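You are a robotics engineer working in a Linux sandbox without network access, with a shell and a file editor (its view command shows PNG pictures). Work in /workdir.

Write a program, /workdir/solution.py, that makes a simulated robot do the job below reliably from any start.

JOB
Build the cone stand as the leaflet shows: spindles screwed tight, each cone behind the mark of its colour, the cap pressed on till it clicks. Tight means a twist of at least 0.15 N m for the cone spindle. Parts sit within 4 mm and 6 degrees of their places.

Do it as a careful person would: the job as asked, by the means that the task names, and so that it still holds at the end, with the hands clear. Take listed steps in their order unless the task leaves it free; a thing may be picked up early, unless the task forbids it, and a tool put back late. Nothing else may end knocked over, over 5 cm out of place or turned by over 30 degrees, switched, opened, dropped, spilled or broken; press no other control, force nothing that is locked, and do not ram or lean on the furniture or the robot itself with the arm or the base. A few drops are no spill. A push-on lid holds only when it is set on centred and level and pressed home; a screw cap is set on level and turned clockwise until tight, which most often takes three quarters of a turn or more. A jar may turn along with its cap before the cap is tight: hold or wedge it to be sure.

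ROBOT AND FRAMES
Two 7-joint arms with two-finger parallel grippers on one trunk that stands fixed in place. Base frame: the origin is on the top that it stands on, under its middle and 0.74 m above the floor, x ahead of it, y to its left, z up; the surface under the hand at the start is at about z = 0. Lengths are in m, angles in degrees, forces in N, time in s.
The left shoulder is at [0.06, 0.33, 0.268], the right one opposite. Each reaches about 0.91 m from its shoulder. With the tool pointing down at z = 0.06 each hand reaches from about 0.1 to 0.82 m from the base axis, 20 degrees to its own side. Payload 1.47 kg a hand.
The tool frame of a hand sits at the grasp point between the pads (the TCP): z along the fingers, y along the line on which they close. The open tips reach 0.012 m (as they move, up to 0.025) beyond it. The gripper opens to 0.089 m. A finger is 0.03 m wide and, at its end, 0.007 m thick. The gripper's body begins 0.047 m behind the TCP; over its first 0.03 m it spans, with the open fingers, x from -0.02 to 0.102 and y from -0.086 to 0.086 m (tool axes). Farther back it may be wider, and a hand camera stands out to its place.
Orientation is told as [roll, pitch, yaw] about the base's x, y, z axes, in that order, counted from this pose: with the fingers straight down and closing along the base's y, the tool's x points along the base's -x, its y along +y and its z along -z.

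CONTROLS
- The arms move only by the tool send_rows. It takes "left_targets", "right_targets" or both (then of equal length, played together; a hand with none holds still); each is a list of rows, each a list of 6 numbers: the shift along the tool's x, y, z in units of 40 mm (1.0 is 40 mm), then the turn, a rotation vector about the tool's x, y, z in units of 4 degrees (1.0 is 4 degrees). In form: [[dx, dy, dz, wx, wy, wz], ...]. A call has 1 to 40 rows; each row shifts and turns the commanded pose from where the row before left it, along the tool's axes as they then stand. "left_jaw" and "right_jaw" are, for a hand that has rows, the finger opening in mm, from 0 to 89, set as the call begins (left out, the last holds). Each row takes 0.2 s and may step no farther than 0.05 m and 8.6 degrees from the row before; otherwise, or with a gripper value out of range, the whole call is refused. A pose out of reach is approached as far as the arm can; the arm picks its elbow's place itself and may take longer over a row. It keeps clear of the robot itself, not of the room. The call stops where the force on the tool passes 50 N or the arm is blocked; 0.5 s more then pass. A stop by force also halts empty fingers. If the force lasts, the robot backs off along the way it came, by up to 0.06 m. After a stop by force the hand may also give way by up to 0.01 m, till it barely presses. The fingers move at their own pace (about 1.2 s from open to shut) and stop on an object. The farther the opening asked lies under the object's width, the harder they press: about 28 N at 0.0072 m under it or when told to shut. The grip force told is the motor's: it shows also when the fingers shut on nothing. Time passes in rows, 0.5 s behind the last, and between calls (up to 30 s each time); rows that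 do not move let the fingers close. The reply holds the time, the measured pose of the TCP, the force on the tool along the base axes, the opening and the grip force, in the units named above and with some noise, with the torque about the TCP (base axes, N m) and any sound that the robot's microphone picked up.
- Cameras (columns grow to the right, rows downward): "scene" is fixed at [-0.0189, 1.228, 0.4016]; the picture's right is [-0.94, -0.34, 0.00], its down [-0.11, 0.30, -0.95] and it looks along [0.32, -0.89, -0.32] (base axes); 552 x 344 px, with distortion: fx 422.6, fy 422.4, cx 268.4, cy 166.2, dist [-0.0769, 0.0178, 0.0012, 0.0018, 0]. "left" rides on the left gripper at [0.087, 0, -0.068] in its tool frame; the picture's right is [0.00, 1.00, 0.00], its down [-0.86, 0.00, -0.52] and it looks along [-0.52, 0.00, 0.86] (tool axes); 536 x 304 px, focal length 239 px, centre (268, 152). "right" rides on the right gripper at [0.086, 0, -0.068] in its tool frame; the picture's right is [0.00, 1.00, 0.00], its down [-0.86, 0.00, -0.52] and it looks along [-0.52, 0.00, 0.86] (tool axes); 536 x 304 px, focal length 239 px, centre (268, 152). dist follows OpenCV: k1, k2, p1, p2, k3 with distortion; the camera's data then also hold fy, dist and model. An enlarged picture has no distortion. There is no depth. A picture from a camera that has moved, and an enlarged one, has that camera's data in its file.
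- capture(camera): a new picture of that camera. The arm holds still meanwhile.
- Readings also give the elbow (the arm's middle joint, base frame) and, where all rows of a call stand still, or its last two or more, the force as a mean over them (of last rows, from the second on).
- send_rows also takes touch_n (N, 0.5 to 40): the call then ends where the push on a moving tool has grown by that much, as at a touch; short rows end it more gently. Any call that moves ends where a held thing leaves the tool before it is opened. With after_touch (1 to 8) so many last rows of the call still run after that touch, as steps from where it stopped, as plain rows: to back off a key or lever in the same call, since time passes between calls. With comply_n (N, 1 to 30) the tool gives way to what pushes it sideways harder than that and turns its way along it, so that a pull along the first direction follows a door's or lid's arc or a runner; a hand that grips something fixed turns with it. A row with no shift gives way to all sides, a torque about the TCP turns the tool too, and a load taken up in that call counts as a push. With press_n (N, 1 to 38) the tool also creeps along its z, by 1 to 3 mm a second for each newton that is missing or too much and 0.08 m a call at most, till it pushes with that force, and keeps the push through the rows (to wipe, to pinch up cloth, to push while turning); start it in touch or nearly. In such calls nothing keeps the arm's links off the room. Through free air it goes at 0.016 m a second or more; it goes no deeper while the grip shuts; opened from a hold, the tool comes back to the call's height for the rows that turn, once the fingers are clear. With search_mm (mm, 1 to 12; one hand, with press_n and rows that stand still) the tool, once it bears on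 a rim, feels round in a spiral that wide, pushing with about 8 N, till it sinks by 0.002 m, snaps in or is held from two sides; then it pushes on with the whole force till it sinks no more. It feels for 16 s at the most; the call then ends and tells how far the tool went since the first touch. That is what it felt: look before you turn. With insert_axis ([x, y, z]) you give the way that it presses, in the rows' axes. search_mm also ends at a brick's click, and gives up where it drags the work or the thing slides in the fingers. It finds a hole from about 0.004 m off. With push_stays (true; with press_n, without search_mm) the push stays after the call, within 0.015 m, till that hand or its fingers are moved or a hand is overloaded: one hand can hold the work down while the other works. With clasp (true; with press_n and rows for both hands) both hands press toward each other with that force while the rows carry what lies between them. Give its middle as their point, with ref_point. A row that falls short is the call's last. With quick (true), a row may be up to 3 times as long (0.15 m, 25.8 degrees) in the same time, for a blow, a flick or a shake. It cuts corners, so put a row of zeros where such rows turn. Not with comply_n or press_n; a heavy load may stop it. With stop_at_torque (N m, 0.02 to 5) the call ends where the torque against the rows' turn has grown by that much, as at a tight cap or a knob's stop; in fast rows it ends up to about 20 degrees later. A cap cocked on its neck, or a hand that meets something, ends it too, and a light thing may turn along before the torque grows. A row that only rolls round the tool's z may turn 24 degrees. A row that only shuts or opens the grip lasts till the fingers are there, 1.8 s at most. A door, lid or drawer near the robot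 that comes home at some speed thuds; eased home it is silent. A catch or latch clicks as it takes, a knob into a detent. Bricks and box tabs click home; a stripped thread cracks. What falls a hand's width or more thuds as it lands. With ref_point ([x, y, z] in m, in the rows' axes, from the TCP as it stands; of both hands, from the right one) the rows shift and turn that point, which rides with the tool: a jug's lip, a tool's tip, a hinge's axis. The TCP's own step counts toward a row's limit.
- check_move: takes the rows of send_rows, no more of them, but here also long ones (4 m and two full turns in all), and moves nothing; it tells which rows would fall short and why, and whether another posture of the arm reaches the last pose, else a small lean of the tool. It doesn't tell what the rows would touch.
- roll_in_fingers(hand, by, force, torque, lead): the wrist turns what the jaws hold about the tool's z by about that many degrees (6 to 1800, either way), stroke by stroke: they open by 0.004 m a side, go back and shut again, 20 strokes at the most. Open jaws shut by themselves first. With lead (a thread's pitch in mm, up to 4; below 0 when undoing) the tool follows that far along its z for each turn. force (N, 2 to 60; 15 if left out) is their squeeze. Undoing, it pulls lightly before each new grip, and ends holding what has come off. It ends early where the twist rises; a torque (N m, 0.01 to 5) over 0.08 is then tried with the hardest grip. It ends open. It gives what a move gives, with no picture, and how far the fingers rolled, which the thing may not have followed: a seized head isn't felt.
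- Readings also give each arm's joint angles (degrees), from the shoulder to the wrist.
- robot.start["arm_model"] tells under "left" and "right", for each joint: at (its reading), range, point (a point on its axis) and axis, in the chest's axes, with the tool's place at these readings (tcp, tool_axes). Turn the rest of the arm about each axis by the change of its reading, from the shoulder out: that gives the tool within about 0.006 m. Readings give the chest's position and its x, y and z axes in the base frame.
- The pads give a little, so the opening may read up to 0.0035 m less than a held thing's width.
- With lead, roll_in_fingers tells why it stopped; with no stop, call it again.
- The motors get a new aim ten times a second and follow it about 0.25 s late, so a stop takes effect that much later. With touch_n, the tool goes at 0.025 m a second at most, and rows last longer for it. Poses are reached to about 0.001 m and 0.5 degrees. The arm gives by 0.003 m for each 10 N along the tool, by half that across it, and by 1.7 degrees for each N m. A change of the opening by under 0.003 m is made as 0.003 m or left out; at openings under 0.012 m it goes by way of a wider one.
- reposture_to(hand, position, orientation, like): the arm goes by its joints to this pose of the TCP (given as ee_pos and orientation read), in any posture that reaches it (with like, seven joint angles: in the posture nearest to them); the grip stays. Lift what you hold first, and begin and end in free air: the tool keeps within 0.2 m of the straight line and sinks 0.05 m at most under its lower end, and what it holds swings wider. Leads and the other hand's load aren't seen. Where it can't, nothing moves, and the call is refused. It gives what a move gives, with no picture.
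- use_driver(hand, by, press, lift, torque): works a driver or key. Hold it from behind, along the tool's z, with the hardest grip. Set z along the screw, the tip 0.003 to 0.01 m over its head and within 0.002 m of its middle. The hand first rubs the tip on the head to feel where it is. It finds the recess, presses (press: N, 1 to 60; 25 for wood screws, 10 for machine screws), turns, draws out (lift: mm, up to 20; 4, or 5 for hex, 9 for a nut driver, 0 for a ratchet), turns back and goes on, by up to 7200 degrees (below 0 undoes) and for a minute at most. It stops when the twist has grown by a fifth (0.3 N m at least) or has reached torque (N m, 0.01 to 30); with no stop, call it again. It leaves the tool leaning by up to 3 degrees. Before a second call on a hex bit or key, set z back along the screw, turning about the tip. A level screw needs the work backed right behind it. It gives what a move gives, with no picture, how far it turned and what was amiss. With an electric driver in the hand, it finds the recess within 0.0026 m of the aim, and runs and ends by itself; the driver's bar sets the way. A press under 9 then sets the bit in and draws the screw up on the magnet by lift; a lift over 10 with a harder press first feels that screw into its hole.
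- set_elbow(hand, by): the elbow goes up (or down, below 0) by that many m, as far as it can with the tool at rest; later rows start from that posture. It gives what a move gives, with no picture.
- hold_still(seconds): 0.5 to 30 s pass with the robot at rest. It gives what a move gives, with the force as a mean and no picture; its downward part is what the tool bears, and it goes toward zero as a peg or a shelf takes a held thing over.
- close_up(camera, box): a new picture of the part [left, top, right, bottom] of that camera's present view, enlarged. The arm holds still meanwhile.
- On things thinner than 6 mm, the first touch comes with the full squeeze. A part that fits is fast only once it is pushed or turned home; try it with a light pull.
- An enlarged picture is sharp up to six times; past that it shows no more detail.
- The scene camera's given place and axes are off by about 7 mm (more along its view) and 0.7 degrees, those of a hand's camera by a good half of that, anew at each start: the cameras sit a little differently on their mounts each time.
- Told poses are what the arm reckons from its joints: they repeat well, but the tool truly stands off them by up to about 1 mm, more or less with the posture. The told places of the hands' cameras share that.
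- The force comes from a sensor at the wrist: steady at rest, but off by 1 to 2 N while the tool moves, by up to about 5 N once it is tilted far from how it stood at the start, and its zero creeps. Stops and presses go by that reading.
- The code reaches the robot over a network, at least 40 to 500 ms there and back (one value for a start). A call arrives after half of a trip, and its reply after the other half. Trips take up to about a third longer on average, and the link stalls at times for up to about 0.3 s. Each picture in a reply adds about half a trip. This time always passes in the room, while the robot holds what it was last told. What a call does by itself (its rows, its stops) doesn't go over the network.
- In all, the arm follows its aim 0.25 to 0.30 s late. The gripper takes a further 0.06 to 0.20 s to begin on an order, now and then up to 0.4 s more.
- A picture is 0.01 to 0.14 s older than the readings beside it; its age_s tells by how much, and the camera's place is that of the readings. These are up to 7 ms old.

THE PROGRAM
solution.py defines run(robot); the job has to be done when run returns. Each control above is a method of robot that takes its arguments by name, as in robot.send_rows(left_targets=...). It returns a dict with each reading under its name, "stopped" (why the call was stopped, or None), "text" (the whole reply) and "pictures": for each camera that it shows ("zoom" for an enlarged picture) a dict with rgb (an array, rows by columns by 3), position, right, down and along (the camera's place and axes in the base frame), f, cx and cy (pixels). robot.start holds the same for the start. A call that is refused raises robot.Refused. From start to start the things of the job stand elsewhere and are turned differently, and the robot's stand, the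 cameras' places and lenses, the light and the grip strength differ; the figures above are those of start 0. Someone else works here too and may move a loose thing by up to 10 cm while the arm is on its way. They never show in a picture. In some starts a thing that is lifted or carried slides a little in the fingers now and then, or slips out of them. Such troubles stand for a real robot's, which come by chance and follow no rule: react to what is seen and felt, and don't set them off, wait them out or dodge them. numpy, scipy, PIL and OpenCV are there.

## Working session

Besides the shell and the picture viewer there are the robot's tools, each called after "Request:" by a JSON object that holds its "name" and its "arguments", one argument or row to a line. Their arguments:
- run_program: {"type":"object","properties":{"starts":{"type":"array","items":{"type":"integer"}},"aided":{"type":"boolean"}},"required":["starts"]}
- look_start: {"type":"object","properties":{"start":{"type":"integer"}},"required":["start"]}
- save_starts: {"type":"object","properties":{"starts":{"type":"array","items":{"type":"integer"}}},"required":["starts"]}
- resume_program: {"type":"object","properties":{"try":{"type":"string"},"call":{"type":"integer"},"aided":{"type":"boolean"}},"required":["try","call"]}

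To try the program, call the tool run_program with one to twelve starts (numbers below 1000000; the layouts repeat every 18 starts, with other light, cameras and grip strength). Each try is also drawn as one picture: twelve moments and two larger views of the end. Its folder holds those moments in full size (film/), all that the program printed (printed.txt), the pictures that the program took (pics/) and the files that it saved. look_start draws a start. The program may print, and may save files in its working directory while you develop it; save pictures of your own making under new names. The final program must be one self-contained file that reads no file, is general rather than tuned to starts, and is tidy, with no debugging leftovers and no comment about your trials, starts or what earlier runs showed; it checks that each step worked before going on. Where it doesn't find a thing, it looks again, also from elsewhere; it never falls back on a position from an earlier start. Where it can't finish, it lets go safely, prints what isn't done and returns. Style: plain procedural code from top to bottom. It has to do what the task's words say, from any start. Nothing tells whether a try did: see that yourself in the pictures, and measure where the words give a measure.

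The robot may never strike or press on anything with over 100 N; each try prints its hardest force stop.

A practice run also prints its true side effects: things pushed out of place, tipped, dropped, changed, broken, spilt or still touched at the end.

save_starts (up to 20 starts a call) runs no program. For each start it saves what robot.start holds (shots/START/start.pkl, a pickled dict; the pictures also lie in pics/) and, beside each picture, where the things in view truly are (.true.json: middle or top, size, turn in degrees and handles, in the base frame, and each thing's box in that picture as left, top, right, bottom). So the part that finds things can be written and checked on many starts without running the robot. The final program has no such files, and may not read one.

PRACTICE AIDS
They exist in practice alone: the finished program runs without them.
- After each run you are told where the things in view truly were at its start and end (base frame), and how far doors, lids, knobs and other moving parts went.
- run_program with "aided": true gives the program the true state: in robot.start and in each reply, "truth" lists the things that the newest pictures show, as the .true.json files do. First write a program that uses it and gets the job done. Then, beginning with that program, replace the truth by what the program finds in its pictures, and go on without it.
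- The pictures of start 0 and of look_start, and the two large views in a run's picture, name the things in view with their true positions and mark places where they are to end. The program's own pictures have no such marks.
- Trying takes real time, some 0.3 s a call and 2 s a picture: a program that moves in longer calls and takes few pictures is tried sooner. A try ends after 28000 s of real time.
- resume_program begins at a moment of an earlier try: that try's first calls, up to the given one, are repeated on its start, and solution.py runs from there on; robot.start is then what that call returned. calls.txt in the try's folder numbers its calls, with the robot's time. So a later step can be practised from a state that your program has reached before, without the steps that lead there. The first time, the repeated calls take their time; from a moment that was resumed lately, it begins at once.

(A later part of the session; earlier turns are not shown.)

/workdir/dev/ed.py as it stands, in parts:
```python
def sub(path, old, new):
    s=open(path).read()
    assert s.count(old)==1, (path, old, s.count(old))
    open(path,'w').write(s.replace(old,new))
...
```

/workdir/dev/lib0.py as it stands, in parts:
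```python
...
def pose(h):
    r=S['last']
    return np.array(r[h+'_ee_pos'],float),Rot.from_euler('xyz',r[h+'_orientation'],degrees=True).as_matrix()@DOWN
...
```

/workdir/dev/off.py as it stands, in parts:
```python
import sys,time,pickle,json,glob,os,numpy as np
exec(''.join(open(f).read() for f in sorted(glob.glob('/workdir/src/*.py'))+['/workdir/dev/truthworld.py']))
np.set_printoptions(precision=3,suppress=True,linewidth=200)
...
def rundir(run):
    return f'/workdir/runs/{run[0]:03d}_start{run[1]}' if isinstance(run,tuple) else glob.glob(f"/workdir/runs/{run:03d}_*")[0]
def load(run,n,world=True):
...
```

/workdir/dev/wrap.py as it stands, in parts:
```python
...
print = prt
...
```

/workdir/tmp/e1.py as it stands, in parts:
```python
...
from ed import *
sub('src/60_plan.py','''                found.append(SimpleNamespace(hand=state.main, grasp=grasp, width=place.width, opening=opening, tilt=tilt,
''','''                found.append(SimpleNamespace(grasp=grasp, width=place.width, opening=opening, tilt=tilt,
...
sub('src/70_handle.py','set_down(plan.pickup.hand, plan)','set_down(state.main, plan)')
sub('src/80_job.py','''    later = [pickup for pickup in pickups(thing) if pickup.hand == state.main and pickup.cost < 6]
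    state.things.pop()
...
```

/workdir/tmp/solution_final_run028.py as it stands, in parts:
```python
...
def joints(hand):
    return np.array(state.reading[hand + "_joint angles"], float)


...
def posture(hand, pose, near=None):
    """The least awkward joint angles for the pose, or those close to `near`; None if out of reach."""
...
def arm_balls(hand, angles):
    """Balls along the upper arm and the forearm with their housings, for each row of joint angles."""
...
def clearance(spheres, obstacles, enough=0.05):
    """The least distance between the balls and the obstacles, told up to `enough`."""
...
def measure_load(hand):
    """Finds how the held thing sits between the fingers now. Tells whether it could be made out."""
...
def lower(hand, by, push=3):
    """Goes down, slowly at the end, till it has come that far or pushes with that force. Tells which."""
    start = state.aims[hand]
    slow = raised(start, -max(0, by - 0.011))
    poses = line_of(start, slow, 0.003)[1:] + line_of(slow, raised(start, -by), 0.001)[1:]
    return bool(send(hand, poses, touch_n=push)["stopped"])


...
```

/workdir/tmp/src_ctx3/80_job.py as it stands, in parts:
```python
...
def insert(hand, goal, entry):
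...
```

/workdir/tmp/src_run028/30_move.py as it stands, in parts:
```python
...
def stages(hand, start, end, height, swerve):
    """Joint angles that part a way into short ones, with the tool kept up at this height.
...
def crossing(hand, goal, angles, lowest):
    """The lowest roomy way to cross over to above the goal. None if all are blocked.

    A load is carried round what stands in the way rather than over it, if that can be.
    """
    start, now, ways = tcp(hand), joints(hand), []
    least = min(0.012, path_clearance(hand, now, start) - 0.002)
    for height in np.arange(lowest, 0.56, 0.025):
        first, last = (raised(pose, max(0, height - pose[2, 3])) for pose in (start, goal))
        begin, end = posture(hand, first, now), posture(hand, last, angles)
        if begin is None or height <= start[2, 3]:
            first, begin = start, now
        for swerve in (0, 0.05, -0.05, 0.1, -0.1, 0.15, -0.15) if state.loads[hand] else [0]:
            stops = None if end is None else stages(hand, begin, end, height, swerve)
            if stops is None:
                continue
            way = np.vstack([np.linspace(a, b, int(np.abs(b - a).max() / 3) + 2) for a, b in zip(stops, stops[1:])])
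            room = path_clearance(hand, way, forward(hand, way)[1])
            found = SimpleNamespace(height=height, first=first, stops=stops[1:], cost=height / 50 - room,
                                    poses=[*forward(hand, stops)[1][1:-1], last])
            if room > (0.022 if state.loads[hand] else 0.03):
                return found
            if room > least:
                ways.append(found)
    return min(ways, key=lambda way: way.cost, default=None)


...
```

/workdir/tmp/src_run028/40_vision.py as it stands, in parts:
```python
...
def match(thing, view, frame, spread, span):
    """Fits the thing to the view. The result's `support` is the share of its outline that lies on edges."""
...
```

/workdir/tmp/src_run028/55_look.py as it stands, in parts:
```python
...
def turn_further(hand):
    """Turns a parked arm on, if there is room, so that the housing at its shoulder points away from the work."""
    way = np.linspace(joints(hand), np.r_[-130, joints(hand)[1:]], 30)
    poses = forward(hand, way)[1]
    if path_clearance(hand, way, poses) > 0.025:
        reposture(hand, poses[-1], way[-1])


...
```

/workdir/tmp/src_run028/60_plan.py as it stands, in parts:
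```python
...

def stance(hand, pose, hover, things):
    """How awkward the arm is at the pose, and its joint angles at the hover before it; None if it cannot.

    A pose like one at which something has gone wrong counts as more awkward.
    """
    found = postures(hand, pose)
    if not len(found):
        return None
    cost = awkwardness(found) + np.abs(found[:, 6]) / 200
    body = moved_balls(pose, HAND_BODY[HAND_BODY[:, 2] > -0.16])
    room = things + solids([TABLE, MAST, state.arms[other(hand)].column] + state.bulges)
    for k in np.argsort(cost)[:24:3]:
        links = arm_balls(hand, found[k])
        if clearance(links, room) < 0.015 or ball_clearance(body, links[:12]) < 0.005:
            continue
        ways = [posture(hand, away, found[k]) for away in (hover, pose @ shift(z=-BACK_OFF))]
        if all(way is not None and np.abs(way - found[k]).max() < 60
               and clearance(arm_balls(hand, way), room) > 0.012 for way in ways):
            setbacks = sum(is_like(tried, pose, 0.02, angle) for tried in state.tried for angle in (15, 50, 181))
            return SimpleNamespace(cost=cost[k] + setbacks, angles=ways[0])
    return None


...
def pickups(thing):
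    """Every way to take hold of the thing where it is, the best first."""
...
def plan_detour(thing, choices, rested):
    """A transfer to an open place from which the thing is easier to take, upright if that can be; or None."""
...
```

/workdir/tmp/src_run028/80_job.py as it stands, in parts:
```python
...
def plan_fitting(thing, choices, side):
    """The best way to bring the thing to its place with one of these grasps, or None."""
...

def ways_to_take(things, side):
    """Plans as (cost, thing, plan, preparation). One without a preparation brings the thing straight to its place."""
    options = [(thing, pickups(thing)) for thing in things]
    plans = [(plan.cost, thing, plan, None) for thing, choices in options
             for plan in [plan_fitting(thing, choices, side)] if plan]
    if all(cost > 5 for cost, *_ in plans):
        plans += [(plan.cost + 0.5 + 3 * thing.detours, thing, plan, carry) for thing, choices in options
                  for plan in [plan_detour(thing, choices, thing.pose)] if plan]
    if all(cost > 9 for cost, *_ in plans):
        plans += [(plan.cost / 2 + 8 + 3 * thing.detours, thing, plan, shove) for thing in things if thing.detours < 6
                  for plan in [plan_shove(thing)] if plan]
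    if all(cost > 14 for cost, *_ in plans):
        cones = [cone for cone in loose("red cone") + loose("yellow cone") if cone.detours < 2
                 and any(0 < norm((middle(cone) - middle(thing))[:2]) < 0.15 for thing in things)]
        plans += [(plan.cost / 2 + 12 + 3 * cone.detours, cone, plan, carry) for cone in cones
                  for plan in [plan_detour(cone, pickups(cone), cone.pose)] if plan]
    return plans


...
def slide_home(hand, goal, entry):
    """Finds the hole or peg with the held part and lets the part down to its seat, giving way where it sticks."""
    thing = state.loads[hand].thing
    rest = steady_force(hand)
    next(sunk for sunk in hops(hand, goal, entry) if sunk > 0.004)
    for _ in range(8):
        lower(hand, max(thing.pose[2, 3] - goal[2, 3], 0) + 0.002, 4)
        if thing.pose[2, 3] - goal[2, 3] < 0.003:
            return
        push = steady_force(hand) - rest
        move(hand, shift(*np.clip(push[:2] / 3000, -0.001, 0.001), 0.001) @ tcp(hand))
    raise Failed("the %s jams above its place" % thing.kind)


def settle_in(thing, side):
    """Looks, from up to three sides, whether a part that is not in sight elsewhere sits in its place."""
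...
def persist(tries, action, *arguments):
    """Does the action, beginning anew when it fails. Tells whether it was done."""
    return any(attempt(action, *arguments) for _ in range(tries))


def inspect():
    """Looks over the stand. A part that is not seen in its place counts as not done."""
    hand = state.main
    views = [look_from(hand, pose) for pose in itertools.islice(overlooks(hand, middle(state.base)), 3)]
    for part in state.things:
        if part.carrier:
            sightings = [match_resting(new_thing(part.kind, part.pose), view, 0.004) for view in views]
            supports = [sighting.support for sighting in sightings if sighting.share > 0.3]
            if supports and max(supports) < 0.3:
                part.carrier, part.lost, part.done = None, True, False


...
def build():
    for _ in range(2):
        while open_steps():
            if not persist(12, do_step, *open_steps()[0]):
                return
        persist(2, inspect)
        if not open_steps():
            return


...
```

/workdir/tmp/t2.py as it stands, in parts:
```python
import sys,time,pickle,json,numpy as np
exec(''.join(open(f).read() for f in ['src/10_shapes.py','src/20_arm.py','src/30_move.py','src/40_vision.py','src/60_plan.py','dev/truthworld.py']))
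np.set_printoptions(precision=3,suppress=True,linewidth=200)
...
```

```bash
cd /workdir && n=$(grep -n "PLAN pick lower pole" runs/029_start1088/log.txt | head -1 | cut -d: -f1); tail -n +$n runs/029_start1088/log.txt | head -60 | sed -e 's/ F\[[^]]*\] M\[[^]]*\]//' | cut -c1-170; echo; echo =====; n=$(grep -n "PLAN pick lower pole" runs/029_start1052/log.txt | head -1 | cut -d: -f1); tail -n +$n runs/029_start1052/log.txt | head -150 | grep -v "repost\|hold_s" | sed -e 's/ M\[[^]]*\]//' -e 's/ q\[[^]]*\]//' | cut -c1-140 | sed -n '1,100p'
```

```text
PLAN pick lower pole right tilt 0 cost 0.1 at [ 384.3 -275.    12. ] lean 0 [ 10. -28.  -1. 142.  -0.  66.  10.]
#441 t749 repost r {like: [10, -28, -1, 142, 0, 66, 10]} p[ 384.5 -274.6  237.2] g68.0 q[ 10 -28  0 142  0 66 11]  
#442 t750 send_r r {targets: 1} p[ 384.  -274.3  237.1] g68.0 q[ 10 -28  0 142  0 66 11]  
#443 t751 send_r r {targets: 1, jaw: 32.0} p[ 384.1 -274.6  237.1] g32.0 q[ 10 -28  0 142  0 66 11]  
   match o63 v72 lower pole sup 0.95 n 124 share 0.75 d [ 1.2 -0.  -0. ] [ 0.1 -0.   0.6] at [ 385.5 -275.    12. ]
#447 t754 send_r r {targets: 9, touch_n: 5} p[ 384.8 -274.7  196.9] g32.0 q[ 10 -26  0 147  0 59 10]  
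   match o64 v73 lower pole sup 0.80 n 119 share 0.76 d [ 0.3  0.1 -0. ] [-0.  -0.   0.5] at [ 385.8 -274.9   12. ]
#449 t758 send_r r {targets: 16, touch_n: 5} p[ 385.2 -274.4  152.8] g32.0 q[ 10 -22  0 152  0 50 10]  
   match o65 v74 lower pole sup 0.82 n 114 share 0.78 d [-0.2 -0.  -0. ] [-0.1 -0.1 -0.7] at [ 385.6 -274.9   12. ]
#451 t760 send_r r {targets: 1, jaw: 0.0} p[ 385.1 -274.4  152.8] g16.0 q[ 10 -22  0 152  0 50 10]  
#452 t762 send_r r {targets: 9, touch_n: 15} p[ 384.7 -274.1  193.3] g16.0 q[ 10 -26  0 147  0 58 10]  
#453 t764 send_r r {targets: 1} p[ 384.7 -273.1  219.4] g16.0 q[ 10 -27  0 144  0 63 10]  
#454 t765 repost r {like: [49, -48, -1, 154, -1, 74, -42]} p[ 223.9 -149.8  238.2] g16.0 q[ 48 -48  0 154  0 74 -42]  
#455 t766 send_r r {targets: 1} p[ 224.  -149.   237.9] g16.0 q[ 48 -48  0 154  0 74 -42]  
   match o66 v75 lower pole sup 0.63 n 81 share 0.56 d [ 0.2  0.1 -0. ] [ 0. -0.  0.] at [ 224.  -148.6   97.1]
   match o67 v75 lower pole sup 0.66 n 82 share 0.57 d [ 0.2  0.  -0.2] [ 0.   3.5 -0. ] at [ 224.  -141.1   97.5]
   match o68 v75 lower pole sup 0.77 n 83 share 0.59 d [ 0.2  0.1 13.6] [0.1 4.9 0. ] at [ 223.8 -137.9   84. ]
   match o69 v76 base sup 0.99 n 91 share 0.62 d [0.8 0.1 0. ] [ 0.  0. -0.] at [ 224.3 -150.2    0. ]
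PRINT Trouble: the lower pole has slid between the fingers, or its place has shifted.
   match o70 v77 lower pole sup 0.80 n 84 share 0.59 d [-0.1  0.   0. ] [ 0.  0. -0.] at [ 223.8 -137.9   84. ]
   match o71 v77 lower pole sup 0.82 n 83 share 0.58 d [-0.7  0.1  0.6] [0.1 0.2 0. ] at [ 223.7 -138.1   83.5]
   match o72 v77 lower pole sup 0.81 n 81 share 0.57 d [-1.7  0.1  1.6] [ 0.1  0.5 -0. ] at [ 223.8 -138.4   82.5]
#459 t770 repost r {like: [45, -44, -1, 149, 3, 79, 44]} p[ 226.4 -149.8  251.1] g16.0 q[ 43 -44  1 149  4 79 42]  
#460 t771 send_r r {targets: 1} p[ 226.4 -149.8  251.1] g16.0 q[ 43 -44  1 149  4 79 42]  
   match o73 v78 lower pole sup 0.34 n 82 share 0.58 d [ 0.2 -0.   0.1] [ 0.1  0.6 -0. ] at [ 225.7 -149.9   96.7]
   match o74 v78 lower pole sup 0.77 n 81 share 0.57 d [-2.5 -0.   1.3] [-0.2 -2.6  0. ] at [ 215.3 -150.9   96. ]
   match o75 v78 lower pole sup 0.99 n 83 share 0.59 d [-3.1  0.  13.9] [-0.2 -4.2  0. ] at [ 209.6 -150.9   83.7]
   match o76 v79 base sup 0.97 n 177 share 0.82 d [-0.7  0.3  0. ] [ 0.  0. -0.] at [ 224.5 -149.5    0. ]
PRINT Trouble: the lower pole has slid between the fingers, or its place has shifted.
   match o77 v80 lower pole sup 1.00 n 85 share 0.58 d [-0.   0.   0.1] [-0. -0. -0.] at [ 209.5 -150.9   83.6]
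#464 t774 repost r {like: [48, -47, 1, 148, 0, 79, -42]} p[ 224.2 -144.7  265.8] g16.0 q[ 48 -46  0 148  0 79 -42]  
#465 t775 send_r r {targets: 1} p[ 224.3 -144.8  265.7] g16.0 q[ 48 -46  0 148  0 79 -42]  
   match o78 v81 lower pole sup 0.81 n 85 share 0.58 d [ 0.4 -0.1  0.1] [ 0.1 -0.  -0. ] at [ 223.9 -149.8   97.4]
   match o79 v81 lower pole sup 0.87 n 86 share 0.59 d [ 2.1  0.1 -2.8] [ 0.2 -0.4 -0. ] at [ 223.9 -148.9  100.3]
   match o80 v81 lower pole sup 0.86 n 87 share 0.58 d [ 5.1  0.  -4.7] [ 0.1 -1.2 -0.1] at [ 224.  -147.9  102.3]
   match o81 v82 base sup 1.00 n 93 share 0.64 d [ 0.4 -0.3  0. ] [ 0.   0.  -0.1] at [ 224.2 -149.9    0. ]
#468 t777 send_r r {targets: 1} p[ 224.3 -144.8  265.7] g16.0 q[ 48 -46  0 148  0 79 -42]  
#469 t778 hold_s r {seconds: 0.5} p[ 224.3 -144.8  265.7] g16.0 q[ 48 -46  0 148  0 79 -42]  
#470 t780 send_r r {targets: 8, touch_n: 5} p[ 224.3 -145.2  225.2] g16.0 q[ 48 -46  0 155  0 72 -42]  
#471 t781 send_r r {targets: 3} p[ 224.1 -145.3  227.1] g16.0 q[ 48 -46  0 154  0 72 -42]  
#472 t784 send_r r {targets: 13, touch_n: 3} p[ 224.  -145.4  214.6] g16.0 q[ 48 -46  1 156  0 70 -42]  
   rim [-0.6 -0.5] sunk 5.7 [ 0.3 -0.5 -0.5]
#473 t789 send_r r {targets: 19, touch_n: 4} p[ 224.3 -146.2  184.3] g16.0 q[ 48 -45  0 161  0 64 -42]  
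   seated lower pole [ 224.5 -150.    16. ] lean 0.2
#474 t790 send_r r {targets: 1, jaw: 32.0} p[ 224.5 -145.4  184.5] g32.3 q[ 48 -45  0 161  0 64 -42]  
#475 t792 send_r r {targets: 6} p[ 224.4 -144.7  269.9] g32.3 q[ 48 -47  1 148  0 79 -42]  
   match o82 v83 lower pole sup 0.70 n 118 share 0.71 d [-0.2 -0.1 -0.5] [-0.1  0.1 -0.1] at [ 224.1 -149.7   17.5]
CHECKPOINT 476 done lower pole real 1516
PLAN pick upper pole right tilt 0 cost 0.1 at [ 384.6 -364.6   12. ] lean 0 [ -8. -28.   1. 143.   1.  65.  -6.]
#477 t794 repost r {like: [20, -38, 1, 146, 0, 72, -24]} p[ 328.5 -226.2  253.5] g32.3 q[ 20 -37  1 145  1 72 -24]  
#478 t796 repost r {like: [-8, -28, 1, 143, 1, 65, -6]} p[ 384.7 -364.6  231.5] g32.3 q[ -7 -28  1 143  1 65 -6]  
#479 t796 send_r r {targets: 1} p[ 384.5 -364.5  231.3] g32.3 q[ -7 -28  1 143  0 65 -6]  
   match o83 v85 upper pole sup 0.85 n 203 share 0.85 d [-0.6 -0.1 -0. ] [0.1 0.3 0.8] at [ 384.1 -364.7   12. ]
#483 t800 send_r r {targets: 9, touch_n: 5} p[ 385.1 -364.7  191.5] g32.3 q[ -7 -26  1 148  0 58 -6]  
   match o84 v86 upper pole sup 0.92 n 192 share 0.86 d [-0.3 -0.3  0. ] [-0.1  0.2 -0.4] at [ 383.8 -364.9   12. ]
#485 t804 send_r r {targets: 16, touch_n: 5} p[ 384.6 -365.1  146.8] g32.3 q[ -7 -21  1 152  0 50 -6]  
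   match o85 v87 upper pole sup 0.87 n 156 share 0.71 d [ 0.1 -0.  -0. ] [ 0.   0.1 -0.1] at [ 383.9 -364.9   12. ]
#487 t806 send_r r {targets: 1, jaw: 0.0} p[ 384.8 -365.1  147.1] g16.0 q[ -7 -21  1 152  0 50 -6]  
#488 t808 send_r r {targets: 9, touch_n: 15} p[ 384.9 -365.3  188.5] g16.0 q[ -7 -25  1 148  0 58 -6]  
#489 t809 send_r r {targets: 1} p[ 385.4 -365.5  214.9] g16.0 q[ -7 -27  0 145  0 63 -6]  

=====
PLAN pick lower pole right tilt 0 cost 0.1 at [ 384.4 -275.8   12. ] lean 0 [  8. -28.   2. 142.   1.  66.   9.]
#448 t822 send_r r {targets: 1} p[ 384.5 -275.6  237. ] F[-0.5, -0.2, 0.3] g68.1  
#449 t823 send_r r {targets: 1, jaw: 32.0} p[ 384.5 -275.6  237. ] F[-0.6, -0.2, 0.5] g31.8  
   match o61 v72 lower pole sup 0.90 n 122 share 0.75 d [ 1.2  0.7 -0. ] [-0.  -0.   0.3] at [ 385.6 -275.1   12. ]
#453 t827 send_r r {targets: 9, touch_n: 5} p[ 385.5 -274.5  197.2] F[-0.6, -0.1, 0.6] g31.8  
   match o62 v73 lower pole sup 0.73 n 119 share 0.77 d [0.5 0.2 0. ] [-0.   0.  -0.6] at [ 386.1 -275.    12. ]
#455 t832 send_r r {targets: 16, touch_n: 5} p[ 385.2 -274.5  152.5] F[-0.7, -0.2, 0.7] g31.8  
   match o63 v74 lower pole sup 0.75 n 114 share 0.78 d [ 0.4  0.1 -0. ] [ 0.1 -0.   0.3] at [ 386.5 -274.9   12. ]
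#457 t834 send_r r {targets: 1, jaw: 0.0} p[ 385.2 -274.5  152.7] F[-0.7, -0.4, 0.7] g15.9  
#458 t836 send_r r {targets: 9, touch_n: 15} p[ 384.4 -274.5  193.1] F[-0.4, -0.2, 0.4] g0.0 STOP stopped in row 9 (right hand): the held th
PRINT Trouble: the lower pole slipped out of the fingers.
#459 t838 send_r r {targets: 1, jaw: 30.0} p[ 384.4 -274.5  193. ] F[-0.6, -0.2, 0.3] g30.0  
#460 t840 send_r r {targets: 6} p[ 384.2 -274.4  272.5] F[-0.5, -0.2, 0.4] g30.0  
   match o64 v75 lower pole sup 0.10 n 62 share 0.46 d [-0.7 -0.   6.2] [ 0.7 -0.4 -0.6] at [ 224.8 -149.1   24.2]
#463 t843 send_r r {targets: 1} p[ 245.1 -127.2  399.7] F[-0.7, -0.2, 0.6] g30.0  
   match o65 v76 lower pole sup 0.39 n 113 share 0.65 d [0.2 0.1 1.2] [ 0.5 -0.5 -0. ] at [ 224.9 -150.    19.2]
#466 t846 send_r r {targets: 1} p[ 369.4 -232.3  399.6] F[-0.7, -0.1, 0.4] g30.0  
   match o66 v77 lower pole sup 0.07 n 105 share 0.67 d [ 1.2 -0.2  0.1] [-0.2 -0.   1.5] at [ 224.6 -151.    18.1]
#468 t849 send_r r {targets: 1, jaw: 89.0} p[ 369.4 -232.3  399.6] F[-0.6, -0.1, 0.4] g88.4  
#470 t852 send_r r {targets: 1} p[ 516.6 -249.4  375. ] F[-0.7, -0.1, 0.4] g88.4  
#473 t855 send_r r {targets: 1} p[ 406.9 -143.3  374.5] F[-0.4, -0.3, 0.3] g88.4  
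#476 t859 send_r r {targets: 1} p[ 453.8 -388.5  374.7] F[-0.5, 0.0, 0.4] g88.4  
#479 t863 send_r r {targets: 1} p[ 310.7 -384.6  374.3] F[-0.6, -0.1, 0.4] g88.4  
#482 t882 send_r r {targets: 1} p[ 470.2 -258.3  352. ] F[-0.6, -0.3, 0.7] g88.4  
#485 t886 send_r r {targets: 1} p[ 398.7 -190.2  352. ] F[-0.6, 0.0, 0.6] g88.4  
#488 t890 send_r r {targets: 1} p[ 430.8 -348.9  352.2] F[-0.4, -0.1, 0.4] g88.4  
NOTE found lower pole [ 385.4 -274.9   10.8] lean 0
PLAN pick lower pole right tilt 0 cost 1.4 at [ 385.4 -274.9   10.8] lean 0 [  9. -28.   1. 142.   0.  66. -76.]
#491 t900 send_r r {targets: 1} p[ 385.1 -275.2  236. ] F[-0.5, -0.3, 0.4] g88.4  
#492 t902 send_r r {targets: 1, jaw: 32.0} p[ 385.1 -275.2  236. ] F[-0.5, -0.3, 0.4] g31.8  
   match o67 v86 lower pole sup 0.90 n 122 share 0.75 d [-0.1 -0.3 -0. ] [ 0.1  0.3 -0.5] at [ 385.4 -275.2   10.8]
#496 t906 send_r r {targets: 9, touch_n: 5} p[ 385.3 -276.1  196. ] F[-0.6, 0.0, 0.6] g31.8  
   match o68 v87 lower pole sup 0.81 n 118 share 0.77 d [-0.3  0.2  0. ] [ 0.1 -0.  -1.3] at [ 385.1 -275.    10.8]
#498 t910 send_r r {targets: 16, touch_n: 5} p[ 385.8 -275.9  151.2] F[-0.6, -0.3, 0.5] g31.8  
   match o69 v88 lower pole sup 0.86 n 112 share 0.77 d [ 0.2 -0.3  0. ] [ 0.  -0.  -0.6] at [ 385.3 -275.3   10.8]
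#500 t912 send_r r {targets: 1, jaw: 0.0} p[ 385.8 -275.9  151.3] F[-0.5, -0.2, 0.5] g15.9  
#501 t915 send_r r {targets: 9, touch_n: 15} p[ 386.3 -276.4  191.5] F[-0.6, -0.1, -0.8] g15.9  
#502 t916 send_r r {targets: 1} p[ 387.  -277.4  217.2] F[-0.6, -0.1, -0.7] g15.9  
#504 t918 send_r r {targets: 1} p[ 224.6 -149.8  237.2] F[-0.3, -0.1, -0.5] g15.9  
   match o70 v89 lower pole sup 0.70 n 82 share 0.57 d [ 0.2 -0.   0.1] [ 0.1  0.1 -0. ] at [ 224.5 -150.    96.6]
   match o71 v89 lower pole sup 0.71 n 80 share 0.56 d [ 0.5  0.1 -0. ] [0.2 0.3 0. ] at [ 224.4 -149.4   96.7]
   match o72 v89 lower pole sup 0.75 n 81 share 0.59 d [-3.2 -0.1  2.7] [-0.2  9.4 -0.1] at [ 225.2 -133.3   95.6]
   match o73 v90 base sup 0.99 n 93 share 0.64 d [ 0.3 -0.1  0. ] [ 0.   0.  -0.1] at [ 224.7 -150.1    0. ]
#507 t921 send_r r {targets: 1} p[ 224.7 -149.7  237.3] F[-0.4, -0.2, -0.5] g15.9  
#509 t924 send_r r {targets: 9, touch_n: 5} p[ 224.4 -149.8  198.1] F[-0.3, 0.5, 0.0] g15.9  
#510 t926 send_r r {targets: 3} p[ 224.7 -149.7  200.7] F[-0.5, 0.0, -0.5] g15.9  
#511 t930 send_r r {targets: 13, touch_n: 3} p[ 224.7 -149.7  187.4] F[-0.5, -0.1, 0.5] g15.9 STOP stopped in row 13 (right hand): the force
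   rim [0.2 0.3] sunk 5.2 [-0.5 -0.1  0.5]
#512 t931 send_r r {targets: 19, touch_n: 4} p[ 224.9 -149.7  187.4] F[0.0, 0.4, 0.9] g15.9 STOP stopped in row 3 (right hand): the force on
#514 t933 send_r r {targets: 1} p[ 224.8 -149.7  188. ] F[0.0, 0.5, -0.7] g15.9  
#515 t934 send_r r {targets: 19, touch_n: 4} p[ 225.  -149.2  187.4] F[-0.3, 0.2, 0.6] g15.9 STOP stopped in row 3 (right hand): the force o
#517 t936 send_r r {targets: 1} p[ 225.  -149.4  188. ] F[-0.2, 0.3, -0.7] g15.9  
#518 t938 send_r r {targets: 19, touch_n: 4} p[ 225.4 -148.9  187.3] F[-0.3, 0.2, 0.5] g15.9 STOP stopped in row 3 (right hand): the force o
#520 t940 send_r r {targets: 1} p[ 225.3 -149.3  187.8] F[-0.5, 0.3, -0.7] g15.9  
#521 t941 send_r r {targets: 19, touch_n: 4} p[ 225.  -149.2  187.4] F[0.0, 0.6, 0.3] g15.9 STOP stopped in row 3 (right hand): the force on
#523 t943 send_r r {targets: 1} p[ 225.1 -149.   187.9] F[-0.4, 0.0, -0.8] g15.9  
#524 t945 send_r r {targets: 19, touch_n: 4} p[ 225.5 -148.7  187.4] F[-0.5, 0.3, 0.5] g15.9 STOP stopped in row 2 (right hand): the force o
#526 t947 send_r r {targets: 1} p[ 225.5 -148.8  188. ] F[-0.3, 0.5, -0.7] g15.9  
#527 t948 send_r r {targets: 19, touch_n: 4} p[ 225.6 -148.7  187.3] F[-0.2, 0.5, 0.3] g15.9 STOP stopped in row 3 (right hand): the force o
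#529 t950 send_r r {targets: 1} p[ 225.7 -148.8  188.1] F[-0.4, 0.5, -0.8] g15.9  
#530 t952 send_r r {targets: 19, touch_n: 4} p[ 225.7 -148.8  187.3] F[-0.1, 0.3, 0.7] g15.9 STOP stopped in row 3 (right hand): the force o
#532 t954 send_r r {targets: 1} p[ 225.3 -148.8  188.2] F[-0.7, 0.9, -0.9] g15.9  
#533 t955 send_r r {targets: 19, touch_n: 4} p[ 225.5 -148.1  187.2] F[-0.6, 0.2, 0.7] g15.9 STOP stopped in row 3 (right hand): the force o
#535 t957 send_r r {targets: 1} p[ 225.4 -148.4  188.3] F[-0.6, 0.2, -0.6] g15.9  
PRINT Trouble: the lower pole jams above its place.
#536 t962 send_r r {targets: 17, touch_n: 6} p[ 225.  -149.8  238. ] F[-0.7, -0.1, -0.7] g15.9  
#537 t962 send_r r {targets: 1} p[ 225.  -149.8  237.7] F[-0.7, -0.1, -0.6] g15.9  
   match o74 v91 lower pole sup 0.66 n 80 share 0.56 d [ 0.2 -0.   0. ] [ 0.2  0.1 -0. ] at [ 223.7 -149.4   97.1]
   match o75 v91 lower pole sup 0.65 n 84 share 0.60 d [-0.4 -0.   0.7] [-0.  5.  0.] at [ 224.2 -139.3   96.8]
   match o76 v91 lower pole sup 0.77 n 82 share 0.59 d [-3.1 -0.3  2.6] [-0.7  9.1 -0.1] at [ 225.3 -133.2   96. ]
#540 t968 send_r r {targets: 1} p[ 224.3 -156.3  239.4] F[-0.5, -0.1, -0.6] g15.9  
   match o77 v92 lower pole sup 0.62 n 82 share 0.60 d [-0.2 -0.  -0.3] [ 0.   0.9 -0. ] at [ 225.3 -151.8   97.2]
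   match o78 v92 lower pole sup 0.69 n 80 share 0.58 d [2.4 0.1 4.9] [ 0.2 -1.2 -0. ] at [ 225.5 -149.    91.8]
   match o79 v92 lower pole sup 0.94 n 81 share 0.59 d [1.6 0.2 5.4] [ 0.7 -4.3  0. ] at [ 226.6 -141.2   92. ]
   match o80 v93 base sup 1.00 n 88 share 0.56 d [0.  0.4 0. ] [ 0.   0.  -0.1] at [ 225.1 -150.2    0. ]
PRINT Trouble: the lower pole has slid between the fingers, or its place has shifted.
   match o81 v94 lower pole sup 0.94 n 80 share 0.57 d [ 0.  0. -0.] [ 0.  0. -0.] at [ 226.6 -141.3   92. ]
#545 t974 send_r r {targets: 1} p[ 228.7 -150.5  245.3] F[-0.5, -0.3, -0.4] g15.9  
   match o82 v95 lower pole sup 0.54 n 79 share 0.56 d [-0.   0.  -0.2] [-0.1  1.1  0. ] at [ 227.3 -150.4   97.3]
   match o83 v95 lower pole sup 0.69 n 81 share 0.58 d [-3.4 -0.  -0.8] [ 0.   2.9 -0. ] at [ 228.  -150.1   98.3]
   match o84 v95 lower pole sup 0.81 n 81 share 0.58 d [ 5.  -0.1 16.6] [ 0.2 -5.3 -0.1] at [ 216.2 -149.6   81. ]
   match o85 v96 base sup 1.00 n 156 share 0.72 d [-0.2 -0.4  0. ] [0.  0.  0.1] at [ 224.7 -150.     0. ]
PRINT Trouble: the lower pole has slid between the fingers, or its place has shifted.
   match o86 v97 lower pole sup 0.79 n 86 share 0.58 d [-0.  0. -0.] [-0.   0.1  0. ] at [ 216.3 -149.7   81. ]
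   match o87 v97 lower pole sup 0.85 n 86 share 0.58 d [-0.2 -0.1  0.1] [-0.1  0.1 -0. ] at [ 216.2 -149.7   80.9]
   match o88 v97 lower pole sup 0.84 n 86 share 0.59 d [-1.2  0.1  1.2] [ 0.   0.4 -0. ] at [ 215.7 -149.6   79.9]
DETOUR to [ 389.8 -132.8    0. ] lean 0 cost 0.1 [ 30. -16.   1. 137.  -0.  58.  -9.]
#550 t980 send_r r {targets: 1} p[ 387.5 -134.4  204.9] F[-0.7, -0.2, -0.5] g15.9  
   match o89 v98 lower pole sup 0.60 n 86 share 0.58 d [ 0.6 -0.   0.2] [ 0.2 -0.2 -0. ] at [ 389.2 -132.5   39.9]
   match o90 v98 lower pole sup 0.71 n 86 share 0.59 d [-1.3  0.1  3. ] [0.4 0.2 0.1] at [ 388.4 -132.7   37.1]
   match o91 v98 lower pole sup 0.81 n 88 share 0.61 d [-5.2 -0.1  6.8] [ 0.3  1.2 -0.1] at [ 387.5 -133.7   33.5]
#552 t983 send_r r {targets: 7, touch_n: 4} p[ 391.9 -131.5  179.6] F[-0.3, -0.2, 0.1] g15.9  
#553 t987 send_r r {targets: 13, touch_n: 2} p[ 392.  -131.6  169.2] F[-0.6, -0.1, 0.5] g15.9 STOP stopped in row 13 (right hand): the force
   seated lower pole [ 390.3 -132.7    0. ] lean 0.0
#554 t988 send_r r {targets: 1, jaw: 32.0} p[ 392.  -131.6  169.2] F[-0.6, -0.2, 0.4] g32.6  
#555 t990 send_r r {targets: 6} p[ 392.1 -130.2  254.4] F[-0.9, -0.5, 0.4] g32.6  
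   match o92 v99 lower pole sup 0.86 n 145 share 0.87 d [0.8 0.5 0. ] [ 0.1  0.1 -0.2] at [ 391.1 -132.1    0. ]
PLAN pick lower pole right tilt 0 cost 0.5 at [ 391.1 -132.1    0. ] lean 0 [ 31. -16.  -0. 132.  -0.  64.  -9.]
#557 t994 send_r r {targets: 1} p[ 391.8 -131.6  237.5] F[-0.5, -0.5, 0.6] g32.6  
   match o93 v101 lower pole sup 0.88 n 144 share 0.87 d [ 0.4 -0.4  0. ] [-0.   0.   0.5] at [ 391.5 -132.5    0. ]
```

```bash
cd /workdir && cat > tmp/e40.py <<'E'
import sys;sys.path.insert(0,'/workdir/dev')
from ed import *
J='src/80_job.py';P='src/60_plan.py';M='src/30_move.py';L='src/55_look.py'
# 1 inspection
sub(J,'''    """Looks over the stand. A part that is not seen in its place counts as not done."""''',
'''    """Looks over the stand. A part that is not seen in its place, also on a closer look, counts as not done."""''')
sub(J,'''for sighting in sightings if sighting.share > 0.3]
            if supports and max(supports) < 0.3:
''','''for sighting in sightings if sighting.share > 0.3 and sighting.shown >= 20]
            if supports and max(supports) < 0.3 and not settle_in(part, part.side):
''')
# 2 folded arm, same branch
sub(P,'''def stance(hand, pose, hover, things):
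''','''def may_swing(hand, found, things):
    """Tells whether all is clear wherever the elbow goes. A tightly folded arm swings it aside by itself."""
    swung = found[(np.abs(found[:, [2, 4]]).max(1) < 90) & (found[:, 1] < 0)][::3]
    return not len(swung) or clearance(arm_balls(hand, swung), things) > 0.005


def stance(hand, pose, hover, things):
''')
sub(P,'''        ways = [posture(hand, away, found[k]) for away''','''        if found[k, 3] > 170 and not may_swing(hand, found, things):
            return None
        ways = [posture(hand, away, found[k]) for away''')
sub(M,'''        if begin is None or height <= start[2, 3]:
''','''        if end is None or np.abs(end - angles)[[2, 4]].max() > 90:
            continue
        if begin is None or height <= start[2, 3]:
''')
sub(M,'''            stops = None if end is None else stages(hand, begin, end, height, swerve)
''','''            stops = stages(hand, begin, end, height, swerve)
''')
# 3 idle arm
sub(L,'''    """Turns a parked arm on, if there is room, so that the housing at its shoulder points away from the work."""
    way = np.linspace(joints(hand), np.r_[-130, joints(hand)[1:]], 30)
''','''    """If there is room, straightens a parked arm and turns the housing at its shoulder away from the work."""
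    way = np.linspace(joints(hand), [-130, -6, 0, 30, 0, 141, 0], 30)
''')
# 4 detours only where they help
sub(J,'''def ways_to_take(things, side):
''','''def fitting_cost(thing, pose, side):
    """How hard it would be to bring the thing to its place from this pose."""
    before, thing.pose = thing.pose, pose
    plan = plan_fitting(thing, pickups(thing), side)
    thing.pose = before
    return plan.cost if plan else np.inf


def ways_to_take(things, side):
''')
sub(J,'''    if all(cost > 5 for cost, *_ in plans):
        plans += [(plan.cost + 0.5 + 3 * thing.detours, thing, plan, carry) for thing, choices in options
                  for plan in [plan_detour(thing, choices, thing.pose)] if plan]
''','''    straight = min((cost for cost, *_ in plans), default=np.inf)
    if straight > 5:
        plans += [(plan.cost + 0.5 + 3 * thing.detours, thing, plan, carry) for thing, choices in options
                  for plan in [plan_detour(thing, choices, thing.pose)]
                  if plan and fitting_cost(thing, plan.goal, side) + 2 <= straight]
''')
# 5 a part that stops short may have slid
sub(J,'''    for _ in range(8):
        lower(hand, max(thing.pose[2, 3] - goal[2, 3], 0) + 0.002, 4)
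        if thing.pose[2, 3] - goal[2, 3] < 0.003:
''','''    for stops in range(8):
        lower(hand, max(thing.pose[2, 3] - goal[2, 3], 0) + 0.002, 4)
        if stops == 2:
            measure_load(hand)
        if thing.pose[2, 3] - goal[2, 3] < 0.003:
''')
sub(J,'persist(12, do_step','persist(16, do_step')
E
python tmp/e40.py && cat > tmp/ih.py <<'E'
exec(open('/workdir/dev/off.py').read())
import re
NAME={'lower pole':'lower pole','upper pole':'upper pole','cap':'pole cap','bar':'thread guide bar','dish':'cone dish','spindle':'cone spindle','red cone':'thread cone','yellow cone':'thread cone'}
cases=[]
for d in sorted(glob.glob('/workdir/runs/02[3467]_start*')):
    run=(int(d.split('/')[-1][:3]),int(d.split('start')[1]));seen=set()
    for l in open(d+'/log.txt'):
        m=re.match(r'\s+match o(\d+) v(\d+) (.*) sup (\S+)',l)
        if m and int(m[2]) not in seen:
            n=int(m[2]);seen.add(n);f=f'{d}/v{n:03d}.pkl'
            if not os.path.exists(f): continue
            p=pickle.load(open(f,'rb'))
            if p['load'] and p['load'][0]==m[3] and p['truth']:
                cases.append((run,n,m[3],float(m[4])))
pickle.dump(cases,open('/workdir/tmp/ih_cases.pkl','wb'));print(len(cases))
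run,n,k,_=cases[5];p=pickle.load(open(f'{rundir(run)}/v{n:03d}.pkl','rb'));print(k,str(p['truth'])[:900])
E
python tmp/ih.py; sed -n 1,84p src/40_vision.py
```

```text
559
red cone [{'name': 'cone dish', 'centre': [0.326, -0.219, 0.025], 'size': [0.115, 0.115, 0.014], 'yaw': 160.0, 'tilt': 0, 'foot_top_z': [0.018, 0.032]}, {'name': 'thread cone', 'centre': [0.206, -0.098, 0.105], 'size': [0.094, 0.094, 0.168], 'yaw': 74.0, 'tilt': 0, 'foot_top_z': [0.021, 0.189]}, {'name': 'cone dish', 'centre': [0.205, -0.099, 0.025], 'size': [0.115, 0.115, 0.014], 'yaw': 151.0, 'tilt': 0, 'foot_top_z': [0.018, 0.032]}, {'name': 'thread cone', 'centre': [0.325, -0.219, 0.256], 'size': [0.094, 0.094, 0.168], 'yaw': 53.0, 'tilt': 0, 'foot_top_z': [0.172, 0.34]}, {'name': 'lower pole', 'centre': [0.467, -0.134, 0.087], 'size': [0.016, 0.016, 0.15], 'yaw': -45.0, 'tilt': 0, 'foot_top_z': [0.012, 0.162]}, {'name': 'upper pole', 'centre': [0.53, -0.198, 0.094], 'size': [0.024, 0.024, 0.164], 'yaw': -45.0, 'tilt': 0, 'foot_top_z': [0.012, 0.176]}, {'name': 'thread guide bar', 'centre': [
# ---------------------------------------------------------------- measuring in pictures

def mount_of(hand, picture):
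    """The camera's told pose in the tool frame."""
    pose = shift(*picture["position"])
    pose[:3, :3] = Rotation.from_matrix(np.array([picture[k] for k in ("right", "down", "along")]).T).as_matrix()
    return inv(tcp(hand)) @ pose


def new_view(hand, picture):
    rgb = np.asarray(picture["rgb"], np.float32)
    return SimpleNamespace(hand=hand, tool=tcp(hand), f=picture["f"], rgb=rgb, size=np.array(rgb.shape[1::-1]),
                           centre=np.array([picture["cx"], picture["cy"]]) - 0.5,
                           smooth=cv2.GaussianBlur(rgb, (0, 0), 0.8),
                           robot=np.vstack([robot_balls(h) for h in HANDS]))


def blank_view(hand, tool):
    """What the whole picture would cover with the tool at this pose."""
    lens = state.lenses[hand]
    return SimpleNamespace(hand=hand, tool=tool, f=lens.f, size=lens.size, centre=lens.centre,
                           robot=moved_balls(tool, hand_balls(gap(hand))))


def camera(view):
    return view.tool @ state.mounts[view.hand]


def project(view, points):
    local = apply(inv(camera(view)), points)
    return view.centre + view.f * local[..., :2] / np.maximum(local[..., 2:], 0.005)


def on_level(view, pixels, height):
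    """Where the rays of these pixels meet a level plane."""
    pixels, eye = np.asarray(pixels, float), camera(view)
    rays = np.concatenate([(pixels - view.centre) / view.f, np.ones(pixels.shape[:-1] + (1,))], -1) @ eye[:3, :3].T
    return eye[:3, 3] + rays * (height - eye[2, 3]) / np.minimum(rays[..., 2:], -1e-3)


def inside(view, pixels, margin=4):
    return ((pixels > margin) & (pixels < view.size - 1 - margin)).all(-1)


def take(hand, points=None, margin=0.012):
    """A new picture: the whole one, or one enlarged round these points."""
    if points is None:
        return new_view(hand, act("capture", camera=hand)["pictures"][hand])
    whole = blank_view(hand, tcp(hand))
    pixels = np.clip(project(whole, points), 0, whole.size)
    border = margin * whole.f / norm(np.mean(points, 0) - camera(whole)[:3, 3])
    share = np.clip(((np.ptp(pixels, axis=0) + 2 * border) / whole.size).max(), 1 / 6, 1)
    corner = np.clip((pixels.min(0) + pixels.max(0) - share * whole.size) / 2, 0, (1 - share) * whole.size)
    box = np.r_[corner, corner + share * whole.size].round(2).tolist()
    return new_view(hand, act("close_up", camera=hand, box=box)["pictures"]["zoom"])


def hidden(view, points, thing):
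    """Which of these points of the thing lie behind the robot or behind a solid piece."""
    eye = camera(view)[:3, 3]
    lengths = norm(points - eye, axis=1)
    rays = (points - eye) / lengths[:, None]
    spheres = view.robot[norm(view.robot[:, :3] - eye, axis=1) > view.robot[:, 3] + 0.02]
    depth = np.clip(rays @ (spheres[:, :3] - eye).T, 0, lengths[:, None])
    squares = ((spheres[:, :3] - eye) ** 2).sum(1) - 2 * depth * (rays @ (spheres[:, :3] - eye).T) + depth ** 2
    covered = (squares < (spheres[:, 3] + 0.002) ** 2).any(1)
    others = [t for t in state.things if t is not thing and not t.lost] + fixtures()
    for covers, swell, short in ((solids([thing]), -0.0004, 0), (solids(others, "opaque"), 0.0012, 0.004)):
        for planes, _, _ in covers:
            start = planes[:, :3] @ eye + planes[:, 3] - swell
            slope = rays @ planes[:, :3].T + 1e-12
            crossing = -start / slope
            covered |= (np.where(slope < 0, crossing, 0).max(1)
                        < np.minimum(np.where(slope > 0, crossing, 9).min(1), lengths - short))
    return covered


def outline(thing, view):
    """Points on the thing's outlines that the view shows, their outward normals and their tones."""
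    found, rings = [np.zeros((0, 9))], []
    for part in thing.pieces:
        world = apply(thing.pose, part.points)
        if part.tone is None or apply(inv(camera(view)), world)[:, 2].min() < 0.01:
            continue
```

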